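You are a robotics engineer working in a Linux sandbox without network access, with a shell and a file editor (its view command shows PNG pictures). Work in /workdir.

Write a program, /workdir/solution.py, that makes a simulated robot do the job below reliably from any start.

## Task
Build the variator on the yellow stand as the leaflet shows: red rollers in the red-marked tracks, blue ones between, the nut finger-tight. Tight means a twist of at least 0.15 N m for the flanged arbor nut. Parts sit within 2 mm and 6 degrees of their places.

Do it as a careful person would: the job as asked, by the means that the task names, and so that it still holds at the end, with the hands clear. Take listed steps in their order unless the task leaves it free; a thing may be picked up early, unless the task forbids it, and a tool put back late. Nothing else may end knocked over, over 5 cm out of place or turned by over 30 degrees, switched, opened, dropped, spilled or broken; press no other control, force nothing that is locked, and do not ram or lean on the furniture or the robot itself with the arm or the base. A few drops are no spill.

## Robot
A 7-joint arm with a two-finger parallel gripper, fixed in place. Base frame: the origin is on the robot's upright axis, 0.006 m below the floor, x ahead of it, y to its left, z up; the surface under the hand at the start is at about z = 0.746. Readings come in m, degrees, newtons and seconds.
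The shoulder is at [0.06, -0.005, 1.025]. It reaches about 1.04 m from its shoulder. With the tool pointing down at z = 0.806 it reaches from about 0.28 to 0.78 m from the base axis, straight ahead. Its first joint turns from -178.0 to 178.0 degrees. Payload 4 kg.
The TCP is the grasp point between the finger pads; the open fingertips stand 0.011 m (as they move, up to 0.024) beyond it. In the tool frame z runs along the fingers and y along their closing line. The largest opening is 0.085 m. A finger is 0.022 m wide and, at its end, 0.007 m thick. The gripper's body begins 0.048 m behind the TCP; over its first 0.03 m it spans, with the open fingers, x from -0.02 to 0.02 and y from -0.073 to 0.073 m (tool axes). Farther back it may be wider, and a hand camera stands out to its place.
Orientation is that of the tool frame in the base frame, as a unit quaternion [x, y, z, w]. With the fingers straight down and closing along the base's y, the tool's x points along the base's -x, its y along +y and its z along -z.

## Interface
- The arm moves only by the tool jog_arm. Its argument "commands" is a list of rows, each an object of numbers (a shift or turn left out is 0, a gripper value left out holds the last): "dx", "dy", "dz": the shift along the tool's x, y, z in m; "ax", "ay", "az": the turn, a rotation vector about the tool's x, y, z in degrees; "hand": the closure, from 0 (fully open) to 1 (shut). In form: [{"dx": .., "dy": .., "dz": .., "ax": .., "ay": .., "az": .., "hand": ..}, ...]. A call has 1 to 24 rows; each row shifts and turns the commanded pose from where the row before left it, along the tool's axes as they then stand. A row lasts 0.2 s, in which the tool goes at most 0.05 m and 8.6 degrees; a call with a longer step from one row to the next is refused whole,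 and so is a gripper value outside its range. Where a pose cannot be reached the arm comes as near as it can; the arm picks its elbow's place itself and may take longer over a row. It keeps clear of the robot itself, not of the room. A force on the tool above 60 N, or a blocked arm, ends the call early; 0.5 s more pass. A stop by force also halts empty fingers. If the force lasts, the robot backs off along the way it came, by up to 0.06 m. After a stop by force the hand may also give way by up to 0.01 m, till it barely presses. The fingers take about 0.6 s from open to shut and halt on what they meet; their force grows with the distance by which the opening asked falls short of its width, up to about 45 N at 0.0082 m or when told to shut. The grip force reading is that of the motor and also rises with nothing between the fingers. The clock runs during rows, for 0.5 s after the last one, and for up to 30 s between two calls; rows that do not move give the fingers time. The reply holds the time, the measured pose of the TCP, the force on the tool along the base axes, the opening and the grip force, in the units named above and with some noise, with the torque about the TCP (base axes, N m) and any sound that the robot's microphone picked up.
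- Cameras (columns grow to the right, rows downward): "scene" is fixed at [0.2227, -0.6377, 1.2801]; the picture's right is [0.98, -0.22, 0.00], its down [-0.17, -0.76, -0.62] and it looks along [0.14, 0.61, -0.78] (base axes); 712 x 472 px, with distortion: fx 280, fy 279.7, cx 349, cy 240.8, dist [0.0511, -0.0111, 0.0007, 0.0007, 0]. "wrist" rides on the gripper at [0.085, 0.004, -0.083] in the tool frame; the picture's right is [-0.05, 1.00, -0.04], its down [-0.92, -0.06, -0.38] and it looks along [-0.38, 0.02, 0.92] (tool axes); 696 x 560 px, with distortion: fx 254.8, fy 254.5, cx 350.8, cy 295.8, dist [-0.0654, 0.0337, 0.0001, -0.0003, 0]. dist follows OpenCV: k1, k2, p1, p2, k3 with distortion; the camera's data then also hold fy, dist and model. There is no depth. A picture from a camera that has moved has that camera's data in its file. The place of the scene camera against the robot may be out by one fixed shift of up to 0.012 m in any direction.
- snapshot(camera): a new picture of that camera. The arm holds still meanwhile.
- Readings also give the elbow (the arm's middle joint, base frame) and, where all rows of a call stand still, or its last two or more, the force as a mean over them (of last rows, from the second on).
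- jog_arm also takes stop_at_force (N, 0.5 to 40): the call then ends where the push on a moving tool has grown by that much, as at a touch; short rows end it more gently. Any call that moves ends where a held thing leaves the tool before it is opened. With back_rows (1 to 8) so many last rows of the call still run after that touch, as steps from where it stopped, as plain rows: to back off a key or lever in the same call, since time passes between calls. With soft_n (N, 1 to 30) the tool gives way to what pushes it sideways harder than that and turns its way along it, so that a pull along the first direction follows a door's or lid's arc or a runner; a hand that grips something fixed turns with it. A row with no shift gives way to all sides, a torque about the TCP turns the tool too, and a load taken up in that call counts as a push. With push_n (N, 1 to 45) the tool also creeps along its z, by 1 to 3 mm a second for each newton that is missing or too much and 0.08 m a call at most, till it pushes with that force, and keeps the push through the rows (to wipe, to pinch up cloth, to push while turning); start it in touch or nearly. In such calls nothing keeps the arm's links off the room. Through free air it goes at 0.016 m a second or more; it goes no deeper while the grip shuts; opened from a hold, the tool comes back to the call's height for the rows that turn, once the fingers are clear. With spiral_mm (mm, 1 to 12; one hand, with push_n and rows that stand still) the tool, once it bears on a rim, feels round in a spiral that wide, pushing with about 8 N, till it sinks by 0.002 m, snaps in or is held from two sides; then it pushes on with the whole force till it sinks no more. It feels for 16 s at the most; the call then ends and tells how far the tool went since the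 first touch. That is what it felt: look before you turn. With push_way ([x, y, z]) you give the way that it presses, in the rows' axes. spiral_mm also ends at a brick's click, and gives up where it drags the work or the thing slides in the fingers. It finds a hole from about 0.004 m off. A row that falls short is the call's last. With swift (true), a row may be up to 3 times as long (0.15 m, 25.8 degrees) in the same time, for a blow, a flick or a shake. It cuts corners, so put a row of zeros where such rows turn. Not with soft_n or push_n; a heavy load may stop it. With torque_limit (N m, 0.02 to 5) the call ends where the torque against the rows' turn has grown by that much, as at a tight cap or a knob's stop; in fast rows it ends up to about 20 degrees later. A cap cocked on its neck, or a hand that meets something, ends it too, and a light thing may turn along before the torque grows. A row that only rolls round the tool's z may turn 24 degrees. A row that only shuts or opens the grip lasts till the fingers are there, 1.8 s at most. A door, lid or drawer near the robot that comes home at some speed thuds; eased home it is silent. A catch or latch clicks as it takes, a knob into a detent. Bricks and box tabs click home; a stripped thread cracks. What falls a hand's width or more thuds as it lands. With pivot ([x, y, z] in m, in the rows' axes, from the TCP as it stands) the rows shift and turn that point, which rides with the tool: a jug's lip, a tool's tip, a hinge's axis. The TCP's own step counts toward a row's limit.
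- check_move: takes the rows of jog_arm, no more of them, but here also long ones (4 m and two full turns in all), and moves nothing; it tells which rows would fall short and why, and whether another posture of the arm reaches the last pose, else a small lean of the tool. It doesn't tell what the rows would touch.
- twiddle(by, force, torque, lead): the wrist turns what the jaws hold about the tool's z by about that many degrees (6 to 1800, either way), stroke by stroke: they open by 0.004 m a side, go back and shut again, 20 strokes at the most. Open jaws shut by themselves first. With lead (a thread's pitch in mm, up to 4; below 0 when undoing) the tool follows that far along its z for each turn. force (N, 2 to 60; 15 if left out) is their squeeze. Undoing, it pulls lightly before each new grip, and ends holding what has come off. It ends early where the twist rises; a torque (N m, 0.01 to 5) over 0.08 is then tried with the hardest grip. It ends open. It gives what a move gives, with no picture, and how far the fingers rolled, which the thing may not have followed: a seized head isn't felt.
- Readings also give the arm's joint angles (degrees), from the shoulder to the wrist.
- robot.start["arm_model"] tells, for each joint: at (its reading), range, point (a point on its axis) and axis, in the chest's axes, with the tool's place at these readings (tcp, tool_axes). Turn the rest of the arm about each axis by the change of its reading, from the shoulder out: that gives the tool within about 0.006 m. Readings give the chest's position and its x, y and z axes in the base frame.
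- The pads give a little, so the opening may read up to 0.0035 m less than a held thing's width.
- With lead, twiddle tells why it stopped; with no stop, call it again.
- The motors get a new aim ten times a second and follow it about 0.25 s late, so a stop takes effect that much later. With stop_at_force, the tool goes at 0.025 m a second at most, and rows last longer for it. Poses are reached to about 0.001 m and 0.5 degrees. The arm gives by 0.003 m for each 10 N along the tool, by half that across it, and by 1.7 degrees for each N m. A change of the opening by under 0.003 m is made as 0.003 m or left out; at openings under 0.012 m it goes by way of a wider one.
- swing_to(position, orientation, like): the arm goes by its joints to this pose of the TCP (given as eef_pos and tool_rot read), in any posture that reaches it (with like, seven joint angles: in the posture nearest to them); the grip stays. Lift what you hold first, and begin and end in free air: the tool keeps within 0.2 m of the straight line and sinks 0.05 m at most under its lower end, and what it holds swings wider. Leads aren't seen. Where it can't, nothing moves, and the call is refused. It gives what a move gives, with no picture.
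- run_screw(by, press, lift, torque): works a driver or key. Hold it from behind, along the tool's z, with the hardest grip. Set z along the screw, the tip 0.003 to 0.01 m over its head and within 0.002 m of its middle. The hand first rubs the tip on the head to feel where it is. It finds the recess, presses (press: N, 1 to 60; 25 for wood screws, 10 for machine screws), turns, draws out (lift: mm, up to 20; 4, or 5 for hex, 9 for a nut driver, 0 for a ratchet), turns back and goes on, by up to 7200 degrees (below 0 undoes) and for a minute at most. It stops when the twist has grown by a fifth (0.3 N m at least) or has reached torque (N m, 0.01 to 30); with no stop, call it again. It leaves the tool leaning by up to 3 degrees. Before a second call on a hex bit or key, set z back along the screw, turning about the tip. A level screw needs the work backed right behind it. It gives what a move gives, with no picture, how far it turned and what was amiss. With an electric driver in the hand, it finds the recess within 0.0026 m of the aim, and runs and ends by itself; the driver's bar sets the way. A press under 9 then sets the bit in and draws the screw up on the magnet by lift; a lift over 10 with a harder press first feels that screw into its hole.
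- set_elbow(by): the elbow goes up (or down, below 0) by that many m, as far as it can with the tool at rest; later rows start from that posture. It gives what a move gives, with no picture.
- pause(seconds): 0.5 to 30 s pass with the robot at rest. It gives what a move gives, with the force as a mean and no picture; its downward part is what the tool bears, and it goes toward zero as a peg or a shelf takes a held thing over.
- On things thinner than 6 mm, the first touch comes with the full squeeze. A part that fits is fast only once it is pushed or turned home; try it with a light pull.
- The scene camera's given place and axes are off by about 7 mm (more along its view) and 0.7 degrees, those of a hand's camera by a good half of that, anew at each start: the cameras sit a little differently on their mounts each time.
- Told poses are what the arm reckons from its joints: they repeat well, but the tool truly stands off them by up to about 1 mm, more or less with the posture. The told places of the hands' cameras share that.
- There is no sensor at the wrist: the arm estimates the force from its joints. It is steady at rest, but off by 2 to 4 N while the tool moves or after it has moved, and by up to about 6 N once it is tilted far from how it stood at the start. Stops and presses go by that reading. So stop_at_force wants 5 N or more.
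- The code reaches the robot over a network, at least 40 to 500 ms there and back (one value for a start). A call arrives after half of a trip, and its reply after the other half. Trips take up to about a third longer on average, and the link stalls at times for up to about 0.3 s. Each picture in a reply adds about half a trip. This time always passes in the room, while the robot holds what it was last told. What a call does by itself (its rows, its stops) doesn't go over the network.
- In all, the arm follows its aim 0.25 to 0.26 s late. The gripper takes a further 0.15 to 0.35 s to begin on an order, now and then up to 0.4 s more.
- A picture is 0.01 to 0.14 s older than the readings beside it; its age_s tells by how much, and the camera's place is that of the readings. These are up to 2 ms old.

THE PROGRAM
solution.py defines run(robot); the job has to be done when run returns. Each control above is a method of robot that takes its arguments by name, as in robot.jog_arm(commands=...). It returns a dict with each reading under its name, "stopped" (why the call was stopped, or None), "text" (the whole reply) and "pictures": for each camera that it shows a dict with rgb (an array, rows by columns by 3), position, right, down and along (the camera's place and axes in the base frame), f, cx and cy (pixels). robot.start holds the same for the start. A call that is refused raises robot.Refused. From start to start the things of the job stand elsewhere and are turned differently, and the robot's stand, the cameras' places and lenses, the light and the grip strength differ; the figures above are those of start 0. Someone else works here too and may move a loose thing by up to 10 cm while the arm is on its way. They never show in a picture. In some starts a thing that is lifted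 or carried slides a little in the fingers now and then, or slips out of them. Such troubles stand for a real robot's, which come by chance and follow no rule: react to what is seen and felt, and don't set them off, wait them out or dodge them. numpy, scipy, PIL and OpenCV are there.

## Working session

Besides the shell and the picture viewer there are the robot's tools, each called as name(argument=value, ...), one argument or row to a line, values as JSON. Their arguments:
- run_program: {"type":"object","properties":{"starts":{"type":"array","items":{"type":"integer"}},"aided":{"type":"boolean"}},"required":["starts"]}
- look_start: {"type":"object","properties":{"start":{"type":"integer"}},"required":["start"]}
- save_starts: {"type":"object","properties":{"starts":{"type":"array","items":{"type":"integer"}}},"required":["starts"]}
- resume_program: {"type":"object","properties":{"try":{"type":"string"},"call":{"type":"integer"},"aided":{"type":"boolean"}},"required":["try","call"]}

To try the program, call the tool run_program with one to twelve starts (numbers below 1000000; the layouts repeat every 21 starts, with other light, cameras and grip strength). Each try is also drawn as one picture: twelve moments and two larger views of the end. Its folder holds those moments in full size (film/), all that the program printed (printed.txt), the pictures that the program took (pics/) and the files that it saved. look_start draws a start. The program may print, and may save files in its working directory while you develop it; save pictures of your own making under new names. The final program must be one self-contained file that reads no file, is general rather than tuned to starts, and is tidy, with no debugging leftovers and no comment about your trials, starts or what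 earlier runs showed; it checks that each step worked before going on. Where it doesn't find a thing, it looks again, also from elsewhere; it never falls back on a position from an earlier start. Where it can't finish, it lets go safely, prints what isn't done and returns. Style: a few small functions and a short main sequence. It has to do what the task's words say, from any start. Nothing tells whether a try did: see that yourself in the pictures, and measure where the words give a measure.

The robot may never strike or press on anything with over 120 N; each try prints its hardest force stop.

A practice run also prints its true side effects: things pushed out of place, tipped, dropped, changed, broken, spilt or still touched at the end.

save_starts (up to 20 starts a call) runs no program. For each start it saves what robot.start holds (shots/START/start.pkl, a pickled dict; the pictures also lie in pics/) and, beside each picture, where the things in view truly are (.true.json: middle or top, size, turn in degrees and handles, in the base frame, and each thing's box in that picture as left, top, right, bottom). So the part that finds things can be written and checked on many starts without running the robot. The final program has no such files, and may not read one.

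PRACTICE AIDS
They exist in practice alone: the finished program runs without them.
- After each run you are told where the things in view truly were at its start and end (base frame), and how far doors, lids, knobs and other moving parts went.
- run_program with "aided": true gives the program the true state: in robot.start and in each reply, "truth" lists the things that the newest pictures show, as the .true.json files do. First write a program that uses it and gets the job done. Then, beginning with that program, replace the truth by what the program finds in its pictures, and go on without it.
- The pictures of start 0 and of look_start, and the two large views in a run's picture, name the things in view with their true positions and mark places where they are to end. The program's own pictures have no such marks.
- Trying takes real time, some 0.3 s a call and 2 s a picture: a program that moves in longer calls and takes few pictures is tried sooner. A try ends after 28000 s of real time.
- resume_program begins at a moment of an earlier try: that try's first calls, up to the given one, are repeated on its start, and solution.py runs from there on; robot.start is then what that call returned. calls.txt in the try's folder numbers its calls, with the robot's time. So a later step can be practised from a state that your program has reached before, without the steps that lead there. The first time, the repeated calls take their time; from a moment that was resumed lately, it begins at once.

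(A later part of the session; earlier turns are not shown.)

```bash
cd /workdir; python3 dev/sum.py 024
```

```text
== 024_start4
   k 0.986 stand 543
   shim: [67] TROUBLE FAULT park
   [67] LAY_DOWN
   [74] grasp shim 0.00 [ 450.4 -541.8 4.8] r668 t0 truth[-15.3 256.6 -14.4] t0 | tilt -0 yaw -41 w 31.6 0s
   [87] TROUBLE the fingers missed it
   [87] SEEK
   [95] look_for shim 2s 1.03 [ 451. -542. 1.] t0
   [107] TROUBLE the fingers missed it
   [107] SEEK
   [115] look_for shim 2s 1.03 [ 454. -542. 1.] t0
   [126] TEXT jog_arm ['stopped in row 1: the held thing left the tool']
   [127] TROUBLE the fingers missed it
   [127] SEEK
   [135] look_for shim 2s 1.02 [ 454. -543. 1.] t0
   [147] TROUBLE the fingers missed it
   [147] SKIPPED shim
   red roller: [239] grasp red roller 0.96 [ 190. -650.5 15.8] r663 t90 truth[ 0.9 1.2 -2.4] t0 | tilt 0 yaw 43 w 13.8 0s
   slide guide: [407] grasp slide guide 0.72 [ 124.1 -566.1 16.5] r570 t0 truth[-0. 0.1 0.3] t0 | tilt -0 yaw -59 w 15.8 1s
   [409] TROUBLE something is in the way of the fingers
   [409] TROUBLE there is no way to take it
   [409] SEEK
   [417] look_for slide guide 14s 0.83 [ 124. -566. 15.] t0
   [417] TROUBLE there is no way to take it
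   [417] SEEK
   [424] look_for slide guide 13s 0.64 [ 124. -566. 17.] t0
   [424] TROUBLE there is no way to take it
   [424] SEEK
   [431] look_for slide guide 36s 0.83 [ 296. -492. 87.] t112
   [435] TROUBLE it is not where it was seen
   [435] SEEK
   [443] look_for slide guide 10s 0.86 [ 124. -566. 16.] t0
   [443] TROUBLE there is no way to take it
   [443] SEEK
   [450] look_for slide guide 10s 0.85 [ 124. -566. 16.] t0
   [450] TROUBLE there is no way to take it
   [450] SEEK
   [457] look_for slide guide 10s 0.80 [ 124. -566. 15.] t0
   [457] TROUBLE there is no way to take it
   [457] SEEK
   [464] look_for slide guide 11s 0.65 [ 125. -566. 16.] t0
   [464] TROUBLE there is no way to take it
   [464] SKIPPED slide guide
   collar: [471] grasp collar 0.78 [ 361. -585.5 4.4] r658 t0 truth[ 0.4 0.2 -1.8] t0 | tilt -0 yaw 1 w 25.6 0s
   [480] hold [-1. 0.2 0. ] [ 0.1 -2.4 0. ] 0.46 truth[ 1.2 0.3 -2.9] t0
   [492] insert [7.9, 7.3, 7.5, 7.2, 8.7, -1.3]
   washer: [512] TROUBLE FAULT park
   [512] LAY_DOWN
   [519] grasp washer 0.00 [ 447.9 -540.3 6.2] r665 t0 truth[ 56.3 352. -13. ] t0 | tilt 0 yaw -36 w 27.6 0s
   [532] TROUBLE the fingers missed it
   [532] SEEK
   [540] look_for washer 2s 1.03 [ 443. -539. 3.] t0
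   [552] TROUBLE the fingers missed it
   [552] SEEK
   [560] look_for washer 2s 1.04 [ 453. -543. 3.] t0
   [572] TROUBLE the fingers missed it
   [572] SEEK
   [580] look_for washer 2s 1.04 [ 449. -543. 3.] t0
   [592] TROUBLE the fingers missed it
   [592] SKIPPED washer
   nut: [622] END cpu 326 mem 330 spin -1.1 | SKIPPED shim
SKIPPED slide guide
SKIPPED washer
The variator is built 
== 024_start6
   k 0.986 stand 597
   shim: [67] TROUBLE FAULT park
   [67] LAY_DOWN
   [74] grasp shim 0.00 [ 315.8 -399.6 4.7] r474 t0 truth[ 57.7 165.5 -14.6] t0 | tilt -0 yaw -2 w 31.5 0s
   [87] TROUBLE the fingers missed it
   [87] SEEK
   [95] look_for shim 2s 1.13 [ 317. -398. 1.] t0
   [107] TROUBLE the fingers missed it
   [107] SEEK
   [115] look_for shim 2s 1.13 [ 316. -399. 1.] t0
   [127] TROUBLE the fingers missed it
   [127] SEEK
   [135] look_for shim 2s 1.13 [ 316. -400. 2.] t0
   [146] TEXT jog_arm ['stopped in row 1: the held thing left the tool']
   [147] TROUBLE the fingers missed it
   [147] SKIPPED shim
   red roller: [267] grasp red roller 1.18 [ 310.1 -763. 8.3] r803 t0 truth[1.3 0.7 1.2] t90 | tilt -30 yaw 124 w 17.3 5s
   [275] grasp red roller 1.09 [ 309.7 -763.2 7.5] r803 t0 truth[-0.5 0.5 1.4] t90 | tilt -30 yaw -125 w 17.3 3s
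   [283] grasp red roller 1.03 [ 309.7 -763.8 7.3] r804 t0 truth[ 1.5 0.7 -0.1] t90 | tilt -30 yaw 128 w 17.3 3s
   [291] grasp red roller 1.06 [ 309.7 -763.2 7.5] r803 t0 truth[-0.5 0.6 1.4] t90 | tilt -30 yaw -127 w 17.3 4s
   [291] TROUBLE it is not clear how it lies
   [291] SEEK
   [299] look_for red roller 3s 0.72 [ 309. -764. 6.] t90
   [306] grasp red roller 1.12 [ 310.4 -763.1 7.6] r803 t0 truth[0.9 0.4 0.7] t90 | tilt -30 yaw 125 w 17.3 3s
   [314] grasp red roller 1.09 [ 310. -762.9 7.3] r803 t0 truth[-0.5 0.2 1.1] t90 | tilt -30 yaw -127 w 17.3 5s
   [322] grasp red roller 1.10 [ 310.3 -763.9 6.9] r804 t3 truth[ 1.2 -0. -0.3] t90 | tilt -29 yaw 121 w 17.3 3s
   [330] grasp red roller 1.03 [ 309.8 -762.8 7.7] r803 t3 truth[1.1 1. 0.7] t90 | tilt -30 yaw 121 w 17.3 3s
   [332] TROUBLE something is in the way of the fingers
   [332] grasp red roller 1.03 [ 309.8 -762.8 7.7] r803 t3 truth[-0.3 0.5 1.5] t90 | tilt -33 yaw -142 w 17.3 3s
   [340] grasp red roller 0.98 [ 309.8 -763.8 7.4] r804 t3 truth[-0. 1.3 0.9] t90 | tilt -33 yaw -145 w 17.3 3s
   [344] TROUBLE it cannot be built in as it is held
   [344] LAY_DOWN
   [345] REFUSED swing_to it found no way there; nothing moved
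   [345] REFUSED swing_to it found no way there; nothing moved
   [345] TROUBLE the robot refused a move (it found no way there; nothing moved)
   [345] LAY_DOWN
   [345] REFUSED swing_to it found no way there; nothing moved
   [345] REFUSED swing_to it found no way there; nothing moved
   [345] TROUBLE the robot refused a move (it found no way there; nothing moved)
   [345] LAY_DOWN
   [345] REFUSED swing_to it found no way there; nothing moved
   [345] REFUSED swing_to it found no way there; nothing moved
   [345] TROUBLE the robot refused a move (it found no way there; nothing moved)
   [345] LAY_DOWN
   [345] REFUSED swing_to it found no way there; nothing moved
   [345] REFUSED swing_to it found no way there; nothing moved
   [345] TROUBLE the robot refused a move (it found no way there; nothing moved)
   [345] SKIPPED red roller
   [345] LAY_DOWN
   [345] REFUSED swing_to it found no way there; nothing moved
   [345] REFUSED swing_to it found no way there; nothing moved
   blue roller: [345] LAY_DOWN
   [345] REFUSED swing_to it found no way there; nothing moved
   [345] REFUSED swing_to it found no way there; nothing moved
   [345] TROUBLE the robot refused a move (it found no way there; nothing moved)
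   [345] LAY_DOWN
   [345] REFUSED swing_to it found no way there; nothing moved
   [345] REFUSED swing_to it found no way there; nothing moved
   [345] TROUBLE the robot refused a move (it found no way there; nothing moved)
   [345] LAY_DOWN
   [345] REFUSED swing_to it found no way there; nothing moved
   [345] REFUSED swing_to it found no way there; nothing moved
   [345] TROUBLE the robot refused a move (it found no way there; nothing moved)
   [345] LAY_DOWN
   [345] REFUSED swing_to it found no way there; nothing moved
   [345] REFUSED swing_to it found no way there; nothing moved
   [345] TROUBLE the robot refused a move (it found no way there; nothing moved)
   [345] LAY_DOWN
   [345] REFUSED swing_to it found no way there; nothing moved
   [345] REFUSED swing_to it found no way there; nothing moved
   [345] TROUBLE the robot refused a move (it found no way there; nothing moved)
   [345] LAY_DOWN
   [345] REFUSED swing_to it found no way there; nothing moved
   [345] REFUSED swing_to it found no way there; nothing moved
   [345] TROUBLE the robot refused a move (it found no way there; nothing moved)
   [345] LAY_DOWN
   [345] REFUSED swing_to it found no way there; nothing moved
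   [345] REFUSED swing_to it found no way there; nothing moved
   [345] TROUBLE the robot refused a move (it found no way there; nothing moved)
   [345] LAY_DOWN
   [345] REFUSED swing_to it found no way there; nothing moved
   [345] REFUSED swing_to it found no way there; nothing moved
   [345] TROUBLE the robot refused a move (it found no way there; nothing moved)
   [345] LAY_DOWN
   [345] REFUSED swing_to it found no way there; nothing moved
   [345] REFUSED swing_to it found no way there; nothing moved
   [345] TROUBLE the robot refused a move (it found no way there; nothing moved)
   [345] SKIPPED blue roller
   [345] LAY_DOWN
   [345] REFUSED swing_to it found no way there; nothing moved
   [345] REFUSED swing_to it found no way there; nothing moved
   ramp plate: [345] LAY_DOWN
   [345] REFUSED swing_to it found no way there; nothing moved
   [345] REFUSED swing_to it found no way there; nothing moved
   [345] TROUBLE the robot refused a move (it found no way there; nothing moved)
   [345] LAY_DOWN
   [345] REFUSED swing_to it found no way there; nothing moved
   [345] REFUSED swing_to it found no way there; nothing moved
   [345] TROUBLE the robot refused a move (it found no way there; nothing moved)
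   [345] LAY_DOWN
   [345] REFUSED swing_to it found no way there; nothing moved
   [345] REFUSED swing_to it found no way there; nothing moved
   [345] TROUBLE the robot refused a move (it found no way there; nothing moved)
   [345] LAY_DOWN
   [345] REFUSED swing_to it found no way there; nothing moved
   [345] REFUSED swing_to it found no way there; nothing moved
   [345] TROUBLE the robot refused a move (it found no way there; nothing moved)
   [345] LAY_DOWN
   [345] REFUSED swing_to it found no way there; nothing moved
   [345] REFUSED swing_to it found no way there; nothing moved
   [345] TROUBLE the robot refused a move (it found no way there; nothing moved)
   [345] SKIPPED ramp plate
   [345] LAY_DOWN
   [345] REFUSED swing_to it found no way there; nothing moved
   [345] REFUSED swing_to it found no way there; nothing moved
   [345] QUIT
   [345] END cpu 200 mem 327 spin -0.5 | SKIPPED shim
SKIPPED red roller
SKIPPED blue roller
SKIPPED ramp plate
== 024_start7
   k 0.928 stand 615
   shim: [67] TROUBLE FAULT park
   [67] LAY_DOWN
   [74] grasp shim 0.00 [ 282.2 -436.8 4.5] r490 t0 truth[ 80.1 165.2 -13.6] t0 | tilt -0 yaw -2 w 29.7 0s
   [87] TROUBLE the fingers missed it
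   [87] SEEK
   [95] look_for shim 2s 1.13 [ 282. -438. 1.] t0
   [107] TROUBLE the fingers missed it
   [107] SEEK
   [115] look_for shim 2s 1.13 [ 282. -438. 1.] t0
   [122] TROUBLE it is not where it was seen
   [122] SEEK
   [130] look_for shim 2s 1.15 [ 200. -442. 0.] t0
   [141] TEXT jog_arm ['stopped in row 1: the held thing left the tool']
   [142] TROUBLE the fingers missed it
   [142] SKIPPED shim
   red roller: [206] grasp red roller 1.10 [ 189.8 -671.4 14.9] r684 t90 truth[-0. -1.3 -2.9] t0 | tilt 0 yaw -37 w 16.3 0s
   [222] grasp red roller 1.14 [ 189.4 -671.4 9.6] r684 t90 truth[-0.2 -1.7 -8.2] t0 | tilt 0 yaw -37 w 16.3 0s
   [230] TROUBLE it is not clear how it lies
   [230] SEEK
   [238] look_for red roller 5s 0.96 [ 191. -671. 15.] t90
   [253] grasp red roller 1.08 [ 189.6 -671.2 13.2] r684 t90 truth[ 0. -1.6 -4.6] t0 | tilt 0 yaw -38 w 16.3 0s
   [269] grasp red roller 1.10 [ 189. -671.5 9.2] r684 t90 truth[-0.5 -2. -8.6] t0 | tilt 0 yaw -38 w 16.3 0s
   [269] TROUBLE it is not clear how it lies
   [269] SEEK
   [277] look_for red roller 5s 0.95 [ 191. -672. 15.] t90
   [292] grasp red roller 1.16 [ 189.4 -671.4 9.5] r684 t90 truth[-0.2 -1.7 -8.3] t0 | tilt 0 yaw -38 w 16.3 0s
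   [308] grasp red roller 1.08 [ 189.8 -671.6 14. ] r684 t90 truth[-0.2 -1.3 -3.8] t0 | tilt 0 yaw -37 w 16.3 0s
   [308] TROUBLE it is not clear how it lies
   [308] SEEK
   [316] look_for red roller 4s 0.95 [ 191. -672. 16.] t90
   [323] grasp red roller 1.16 [ 189.6 -671.2 14.4] r684 t90 truth[ 0. -1.6 -3.3] t0 | tilt 0 yaw -38 w 16.3 0s
   [339] grasp red roller 1.16 [ 189. -671.3 8.4] r684 t90 truth[-0.2 -2.1 -9.4] t0 | tilt 0 yaw -37 w 16.3 0s
   [347] TROUBLE it is not clear how it lies
   [347] SEEK
   [355] look_for red roller 5s 0.96 [ 191. -672. 16.] t90
   [370] grasp red roller 1.14 [ 189.4 -671.5 9.1] r684 t90 truth[-0.3 -1.7 -8.6] t0 | tilt 0 yaw -37 w 16.3 0s
   [386] grasp red roller 1.15 [ 189.2 -671.3 8.7] r684 t90 truth[-0.2 -1.9 -9. ] t0 | tilt 0 yaw -36 w 16.3 0s
   [386] TROUBLE it is not clear how it lies
   [386] SEEK
   [394] look_for red roller 4s 0.94 [ 191. -672. 16.] t90
   [409] grasp red roller 1.14 [ 189.1 -671.3 8.6] r684 t90 truth[-0.2 -2. -9.2] t0 | tilt 0 yaw -38 w 16.3 0s
   [425] grasp red roller 1.14 [ 189.2 -671.6 9.2] r684 t90 truth[-0.5 -1.8 -8.5] t0 | tilt 0 yaw -37 w 16.3 0s
   [425] TROUBLE it is not clear how it lies
   [425] SEEK
   [433] look_for red roller 4s 0.95 [ 191. -671. 16.] t90
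   [448] grasp red roller 1.09 [ 189.8 -671.5 13.9] r684 t90 truth[-0.1 -1.3 -3.9] t0 | tilt 0 yaw -37 w 16.3 0s
   [464] grasp red roller 1.20 [ 189.2 -671.3 8.5] r684 t90 truth[-0.2 -1.9 -9.2] t0 | tilt 0 yaw -38 w 16.3 0s
   [464] TROUBLE it is not clear how it lies
   [464] SEEK
   [472] look_for red roller 5s 0.91 [ 191. -672. 16.] t90
   [487] grasp red roller 1.15 [ 189.2 -671.2 8.9] r684 t90 truth[-0.1 -2. -8.9] t0 | tilt 0 yaw -37 w 16.3 0s
   [503] grasp red roller 1.14 [ 189.4 -671.4 10. ] r684 t90 truth[-0.2 -1.7 -7.8] t0 | tilt 0 yaw -37 w 16.3 0s
   [503] TROUBLE it is not clear how it lies
   [503] SEEK
   [511] look_for red roller 4s 0.94 [ 191. -671. 15.] t90
   [526] grasp red roller 1.16 [ 189.3 -671.6 9.2] r684 t90 truth[-0.4 -1.7 -8.6] t0 | tilt 0 yaw -38 w 16.3 0s
   [562] SKIPPED red roller
   slide guide: [738] grasp slide guide 1.03 [ 191.6 -859.7 7.1] r870 t0 truth[-0.9 0. -0.3] t0 | tilt 45 yaw -38 w 10.6 0s
   [742] TROUBLE it cannot be built in as it is held
   [742] LAY_DOWN
   [743] REFUSED swing_to it found no way there; nothing moved
   [750] grasp slide guide 0.00 [ 286.5 -442.3 6.7] r497 t0 truth[ 42.6 -75.4 -73.8] t0 | tilt -0 yaw -42 w 14.8 0s
   [758] grasp slide guide 0.69 [ 285.7 -442.3 6.5] r497 t0 truth[ 0.6 -0.5 -0.3] t0 | tilt -0 yaw -41 w 14.8 0s
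   [767] hold [6.2 0. 4.5] [-0.4 -1.6 -0. ] 0.51 truth[-6.1 -0.5 -5.7] t0
   [777] confirm [-0.3 -0.3 0. ] 0.70 truth[2.6 1.6 1.4] t23
   collar: [794] register [ 0.3 0.4 -1.2] face [ 0.1 0.4 -0.2] [-0. 0. 0.5] 0.75 spin 1.2
   [794] hold [-1. 0.1 -0. ] [ 0.1 -2.3 0. ] 0.45 truth[ 1.4 -0.9 -2.2] t0
   washer: [816] TROUBLE FAULT park
   [816] LAY_DOWN
   [823] grasp washer 0.00 [ 283.5 -438.4 4.7] r492 t0 truth[232. 208.2 -13.7] t0 | tilt -0 yaw -27 w 26.0 0s
   nut: [863] TROUBLE it cannot be built in as it is held
   [863] LAY_DOWN
   [900] END cpu 263 mem 327 spin 1.3 | SKIPPED shim
SKIPPED red roller
The variator is built and its nut is t
== 024_start9
   k 0.982 stand 636
   shim: [55] TROUBLE there is no way to take it
   [55] SEEK
   [63] look_for shim 2s 0.90 [ 359. -410. 18.] t0
   [63] TROUBLE there is no way to take it
   [63] SEEK
   [70] look_for shim 2s 0.86 [ 359. -410. 18.] t0
   [70] TROUBLE there is no way to take it
   [70] SEEK
   [77] look_for shim 2s 0.79 [ 359. -410. 19.] t0
   [77] TROUBLE there is no way to take it
   [77] SEEK
   [84] look_for shim 2s 0.98 [ 359. -410. 18.] t0
   [84] TROUBLE there is no way to take it
   [84] SKIPPED shim
   boss: [91] TROUBLE it is not where it was seen
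   [91] SEEK
   [99] look_for boss 2s 1.18 [608. -84. 28.] t0
   [110] TEXT jog_arm ['stopped in row 3: the held thing left the tool']
   [110] SEEK
   [118] look_for boss 2s 1.01 [608. -84. 27.] t0
   red roller: [243] TEXT swing_to ['heard: thud', 'stopped: the held thing left the tool']
   [243] SEEK
   [250] look_for red roller 4s 0.59 [ 266. -439. 3.] t90
   [257] grasp red roller 1.11 [ 266. -439.8 6.9] r486 t0 truth[ 0.2 0.1 -0.1] t90 | tilt -30 yaw 1 w 17.3 1s
   [265] grasp red roller 0.95 [ 266.2 -440.4 7.8] r486 t0 truth[ 0.1 -0. 1.1] t90 | tilt -30 yaw -2 w 17.3 1s
   [269] TROUBLE it cannot be built in as it is held
   [269] LAY_DOWN
   [276] grasp red roller 0.00 [ 481.6 -302.4 16. ] r519 t90 truth[ 95.3 -18.3 -44.7] t22 | tilt 5 yaw -24 w 13.7 0s
   blue roller: [345] TEXT jog_arm ['heard: thud', 'stopped in row 5: the held thing left the tool']
   [345] SEEK
   [352] look_for blue roller 5s 1.08 [ 427. -576. 17.] t90
   ramp plate: [419] TEXT jog_arm ['stopped in row 3: the held thing left the tool']
   [419] SEEK
   [427] look_for ramp plate 6s 0.98 [650. -12. 25.] t0
   [438] TEXT jog_arm ['stopped in row 3: the held thing left the tool']
   [438] SEEK
   [446] look_for ramp plate 6s 1.00 [651. -13. 25.] t0
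   slide guide: [481] TROUBLE it is not where it was seen
   [481] SEEK
   [489] look_for slide guide 10s 0.86 [ 467. -513. 15.] t0
   [496] TROUBLE it is not where it was seen
   [496] SEEK
   [504] look_for slide guide 10s 0.89 [ 467. -513. 16.] t0
   [511] TROUBLE it is not where it was seen
   [511] SEEK
   [519] look_for slide guide 66s MISSING
   [525] look_for slide guide 69s MISSING
   [525] NOT CONFIRMED [-0.1 -0.6 -0. ] 0.02 0.00 0.02 truth[ -77.4 -165.7 -69.8] t0
   [541] look_for slide guide 254s MISSING
   [568] SEEK
   [576] look_for slide guide 73s MISSING
   [582] look_for slide guide 69s MISSING
   [582] NOT CONFIRMED [-0. -0.5 -0.2] 0.03 0.01 truth[ 65. -40.9 -1.3] t0
   [598] look_for slide guide 244s MISSING
   [605] TROUBLE it is not where it was seen
   [605] SEEK
   [613] look_for slide guide 73s 0.78 [ 344. -381. 16.] t0 MISSING
   [619] look_for slide guide 69s MISSING
   [619] NOT CONFIRMED [-0. -0.5 -0.1] -0.01 0.05 truth[ 65. -40.9 -1.3] t0
   [635] look_for slide guide 239s MISSING
   [642] TROUBLE it is not where it was seen
   [642] SEEK
   [650] look_for slide guide 74s MISSING
   [656] look_for slide guide 66s MISSING
   [656] NOT CONFIRMED [-0.1 -0.6 -0.2] -0.04 -0.01 truth[ 65.1 -40.7 -1.3] t0
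   [672] look_for slide guide 241s 0.95 [ 344. -381. 16.] t0 MISSING
   [679] TROUBLE it is not where it was seen
   [679] SEEK
   [687] look_for slide guide 74s MISSING
   [693] look_for slide guide 66s MISSING
   [693] NOT CONFIRMED [-0.2 -0.2 -0.2] -0.02 0.02 truth[ 65.2 -41.2 -1.3] t0
   [709] look_for slide guide 243s MISSING
   [709] SEEK
   [716] look_for slide guide 73s MISSING
   [722] look_for slide guide 70s MISSING
   [722] NOT CONFIRMED [-0. -0.6 -0.2] 0.01 0.12 truth[ 65. -40.8 -1.3] t0
   [738] look_for slide guide 231s MISSING
   [738] SKIPPED slide guide
   collar: [754] hold [-1.5 0. 0.2] [ 0.3 -3.1 0.1] 1.00 truth[ 1.4 0.1 -1.8] t1
   [755] WATCHDOG 3296
== 024_start10
   k 0.978 stand 582
   shim: [55] TROUBLE there is no way to take it
   [55] SEEK
   [63] look_for shim 2s 1.12 [ 232. -565. 20.] t0
   [63] TROUBLE there is no way to take it
   [63] SEEK
   [70] look_for shim 2s 1.16 [ 232. -565. 19.] t0
   [70] TROUBLE there is no way to take it
   [70] SEEK
   [77] look_for shim 2s 1.15 [ 232. -565. 19.] t0
   [77] TROUBLE there is no way to take it
   [77] SEEK
   [84] look_for shim 2s 1.13 [ 232. -565. 18.] t0
   [84] TROUBLE there is no way to take it
   [84] SKIPPED shim
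   boss: [84] TROUBLE there is no way to take it
   [84] SEEK
   [91] look_for boss 3s 0.53 [ 235. -567. 10.] t6
   [91] TROUBLE there is no way to take it
   [91] SEEK
   [98] look_for boss 15s 0.86 [ 391. -452. 101.] t87
   [98] TROUBLE there is no way to take it
   [98] SEEK
   [105] look_for boss 12s 0.68 [ 436. -463. 102.] t93
   [105] TROUBLE there is no way to take it
   [105] SEEK
   [112] look_for boss 13s 0.74 [ 426. -421. 37.] t113
   [112] TROUBLE there is no way to take it
   [112] SKIPPED boss
   [112] QUIT
   [112] END cpu 417 mem 327 spin  | SKIPPED shim
SKIPPED boss
```

```bash
cd /workdir && wc -l src/*.py dev/*.py && cat src/a_geo.py src/b_shapes.py
```

```text
   89 src/a_geo.py
  136 src/b_shapes.py
  179 src/c_vision.py
  122 src/d_arm.py
   98 src/e_eye.py
  128 src/f_parts.py
  193 src/g_bench.py
  232 src/h_build.py
   40 dev/ba.py
  100 dev/base.py
   29 dev/ex1.py
   29 dev/ex2.py
   15 dev/ex3.py
  113 dev/ex4.py
    7 dev/f_park.py
   48 dev/lib.py
  128 dev/log.py
    9 dev/mk.py
   41 dev/rz.py
   18 dev/show.py
   29 dev/sum.py
 1783 total
"""Builds the scooter variator on its stand, guided by the wrist camera and by touch.

Lengths are in mm and angles in degrees; a pose is a 4 x 4 matrix in the base frame.
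"""
from collections import namedtuple
from contextlib import suppress
from functools import lru_cache

import cv2
import numpy as np
from numpy.linalg import inv
from scipy.spatial.transform import Rotation

X, Y, Z = np.eye(3)


class Trouble(Exception):
    """A step did not work."""


class NoWay(Trouble):
    """The arm cannot make a move."""


# ---------------------------------------------------------------- geometry

def shift(x=0.0, y=0.0, z=0.0):
    pose = np.eye(4)
    pose[:3, 3] = x, y, z
    return pose


def turn(vector):
    pose = np.eye(4)
    pose[:3, :3] = cv2.Rodrigues(np.radians(np.asarray(vector, float)))[0]
    return pose


def nudged(pose, by=(0, 0, 0), about=(0, 0, 0)):
    """The pose shifted, and turned about its own origin, along the base axes."""
    result = turn(about) @ pose
    result[:3, 3] = pose[:3, 3] + by
    return result


def attitude(pose):
    return nudged(pose, -pose[:3, 3])


def carry(pose, points):
    return np.asarray(points, float) @ pose[:3, :3].T + pose[:3, 3]


def difference(goal, pose):
    """The shift and the turn, along the base axes, that lead from pose to goal."""
    rotation = Rotation.from_matrix(goal[:3, :3] @ pose[:3, :3].T)
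    return goal[:3, 3] - pose[:3, 3], rotation.as_rotvec(degrees=True)


def length(vector):
    return np.linalg.norm(vector, axis=-1)


def unit(vector):
    return vector / np.maximum(length(vector), 1e-9)[..., None]


def heading(vector):
    return np.degrees(np.arctan2(vector[1], vector[0]))


def wrapped(angle, period=360):
    return (angle + period / 2) % period - period / 2


def lean(axis):
    """The shortest turn that takes the upright to this axis."""
    return unit(np.cross(Z, axis)) * np.degrees(np.arccos(np.clip(axis[2], -1, 1)))


def lattice(*axes):
    return np.stack(np.meshgrid(*axes, indexing="ij"), -1).astype(float)


def around(centre, radius, step, heights):
    """A grid of points about a place, at each of these heights."""
    span = np.arange(-(radius // step), radius // step + 1) * step
    return lattice(centre[0] + span, centre[1] + span, heights)


# ---------------------------------------------------------------- shapes

Prism = namedtuple("Prism", "outline low high bore", defaults=[0])
Thing = namedtuple("Thing", "shape pose score", defaults=[0.0])


def circle(radius, corners=40):
    angles = np.arange(corners) * 2 * np.pi / corners
    return radius * np.c_[np.cos(angles), np.sin(angles)]


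def box(x0, x1, y0, y1):
    return np.array([[x0, y0], [x1, y0], [x1, y1], [x0, y1]], float)


def spun(outline, angle):
    return outline @ turn(angle * Z)[:2, :2].T


def prism_edges(outline, low, high, spacing):
    """Points on a prism's edges: place, direction, and the normals of the two faces there."""
    corners = np.c_[outline, np.zeros(len(outline))]
    sides = np.roll(corners, -1, 0) - corners
    normals = np.cross(unit(sides), Z)

    def spread(extent):
        count = max(1, round(extent / spacing))
        return (np.arange(count) + 0.5) / count

    for corner, side, normal, before in zip(corners, sides, normals, np.roll(normals, 1, 0)):
        for share in spread(length(side)):
            yield corner + share * side + high * Z, unit(side), normal, Z
            yield corner + share * side + low * Z, unit(side), normal, -Z
        for share in spread(high - low) if high - low > spacing else ():
            yield corner + (low + share * (high - low)) * Z, Z, normal, before


class Shape:
    """A solid made of upright prisms, with its origin in the middle of its foot.

    clarity is the share of its edges that stand out in a picture.
    """

    def __init__(self, prisms, size=1.0, clarity=0.8):
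        self.size, self.clarity = size, clarity
        prisms = [Prism(*(size * np.asarray(value) for value in p)) for p in prisms]
        corners = np.array([(*xy, z) for p in prisms for xy in p.outline for z in p[1:3]])
        self.low, self.high = corners.min(0), corners.max(0)
        self.radius, self.height = length(corners[:, :2]).max(), self.high[2]
        self.cell = 0.4 if self.radius < 20 else 1.0
        self.origin = self.low - 2 * self.cell
        self.solid = np.zeros(((self.high - self.origin) / self.cell + 3).astype(int), bool)
        edges = []
        for prism in prisms:
            outlines = [prism.outline] + ([circle(prism.bore)[::-1]] if prism.bore else [])
            for outline in outlines:
                edges += prism_edges(outline, prism.low, prism.high, 4 * self.cell)
            self.fill(outlines, prism.low, prism.high)
        self.points, self.directions, self.left, self.right = np.array(edges).swapaxes(0, 1)
        self.sharp = (self.left * self.right).sum(1) < 0.8
        inside = np.random.default_rng(0).choice(np.flatnonzero(self.solid == self.solid.max()), 40)
        self.body = np.transpose(np.unravel_index(inside, self.solid.shape)) * self.cell + self.origin

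    def fill(self, outlines, low, high):
        layer = np.zeros(self.solid.shape[:2], np.uint8)
        cells = [(o - self.origin[:2])[:, ::-1] / self.cell for o in outlines]
        cv2.fillPoly(layer, [c.round().astype(np.int32) for c in cells], 1)
        core = cv2.erode(layer, np.ones((3, 3), np.uint8)) > 0
        first, last = np.round((np.array([low, high]) - self.origin[2]) / self.cell).astype(int)
        self.solid[:, :, first + 1:max(last, first + 2)] |= core[:, :, None]

    def resembles(self, rgb):
        """How well each colour suits the shape, from 0 to 1."""
        return np.ones(rgb.shape[:-1])

    def telling(self, pose, edges):
        """Those of the edges by which the shape is recognised in this pose."""
        return edges

    def contains(self, points):
        cells = np.round((points - self.origin) / self.cell).astype(int)
        cells = np.clip(cells, 0, np.array(self.solid.shape) - 1)
        return self.solid[cells[..., 0], cells[..., 1], cells[..., 2]]

    def hides(self, points, eye):
        """Whether the solid stands between each point and the eye."""
        rays = unit(eye - points) + 1e-9
        walls = (np.array([self.low, self.high])[:, None] - points) / rays
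        enter, leave = np.maximum(walls.min(0).max(1), 0), walls.max(0).min(1)
        hidden = enter < leave
        steps = np.linspace(enter[hidden], leave[hidden], 60)[..., None]
        hidden[hidden] = self.contains(points[hidden] + steps * rays[hidden]).any(0)
        return hidden


def fingertip(opening):
    """How far the fingertips stand beyond the TCP at this opening."""
    return np.sqrt(57.5 ** 2 - (opening / 2 - 5.6) ** 2) - 32.8


@lru_cache
def hand(opening):
    """The room that the gripper takes up, in the tool frame."""
    tip, inner = fingertip(opening), opening / 2
    finger = [(box(-13, 13, inner - 1.5, inner + 9), tip - 39, tip + 1.5),
              (box(-10, 10, inner + 2, inner + 17), tip - 36, tip - 8),
              (box(-22, 22, min(inner - 2, 14), inner + 34), tip - 66, tip - 36)]
    return Shape([Prism(spun(outline, angle), low, high)
                  for outline, low, high in finger for angle in (0, 180)]
                 + [Prism(box(-22, 22, -75, 75), -90, 2 - PALM)])


PALM = 48
WRIST = [Prism(circle(45), -150, -78), Prism(circle(68), -230, -150), Prism(box(40, 112, -42, 42), -170, -62)]
STAND = [Prism(box(-70, 70, -65, 65), 0, 12), Prism(circle(16), 12, 29.5),
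         Prism(circle(6.5), 30, 106.5), Prism(circle(5.85), 106.5, 121.5)]
FINNED = [Prism(circle(56, 80), 7.5, 9.7), Prism(circle(15), 20.5, 29, 6.8)]
SHIM = [Prism(circle(16), 0, 1.2, 7.6)]
BOSS = [Prism(circle(12), 0, 39, 7.5)]
MOVABLE = [Prism(circle(17.5), 8, 36.3, 13.6), Prism(circle(13.6), 0, 36.3, 12.3),
           Prism(circle(56, 60), 11.4, 13.4, 15.5), Prism(circle(51.3, 60), 13.4, 24, 48.3),
           *(Prism(spun(box(43, 51, -2.4, 2.4), angle), 14, 39.2) for angle in (0, 120, 240)),
           *(Prism(spun(box(17, 47, y, y + 2.2), angle), 11, 20.3)
             for angle in range(30, 360, 60) for y in (-9.8, 7.6))]
ROLLER = [Prism(circle(8.8), 0, 14, 5.5)]
NOTCHED = np.vstack([box(39.3, 51.6, -6.4, 6.4)[[1, 0, 3, 2]], circle(52, 72)[2:23]])
RAMP = [Prism(np.vstack([spun(NOTCHED, angle) for angle in (0, 120, 240)]), 0, 2.8),
        Prism(circle(21), 2.8, 12.8, 7.4)]
GUIDE = [Prism(np.array([[-5.7, -w], [5.7, -w], [5.7, -2.8], [-2.6, -2.8],
                         [-2.6, 2.8], [5.7, 2.8], [5.7, w], [-5.7, w]]), low, high)
         for w, low, high in ((6, 0, 4), (8, 4, 14))]
COLLAR = [Prism(circle(13), 0, 12, 7.5)]
WASHER = [Prism(circle(14), 0, 2, 6.6)]
NUT = [Prism(circle(12.2), 0, 1.8, 8), Prism(circle(10.9, 6), 0, 12.8, 6.1)]
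```

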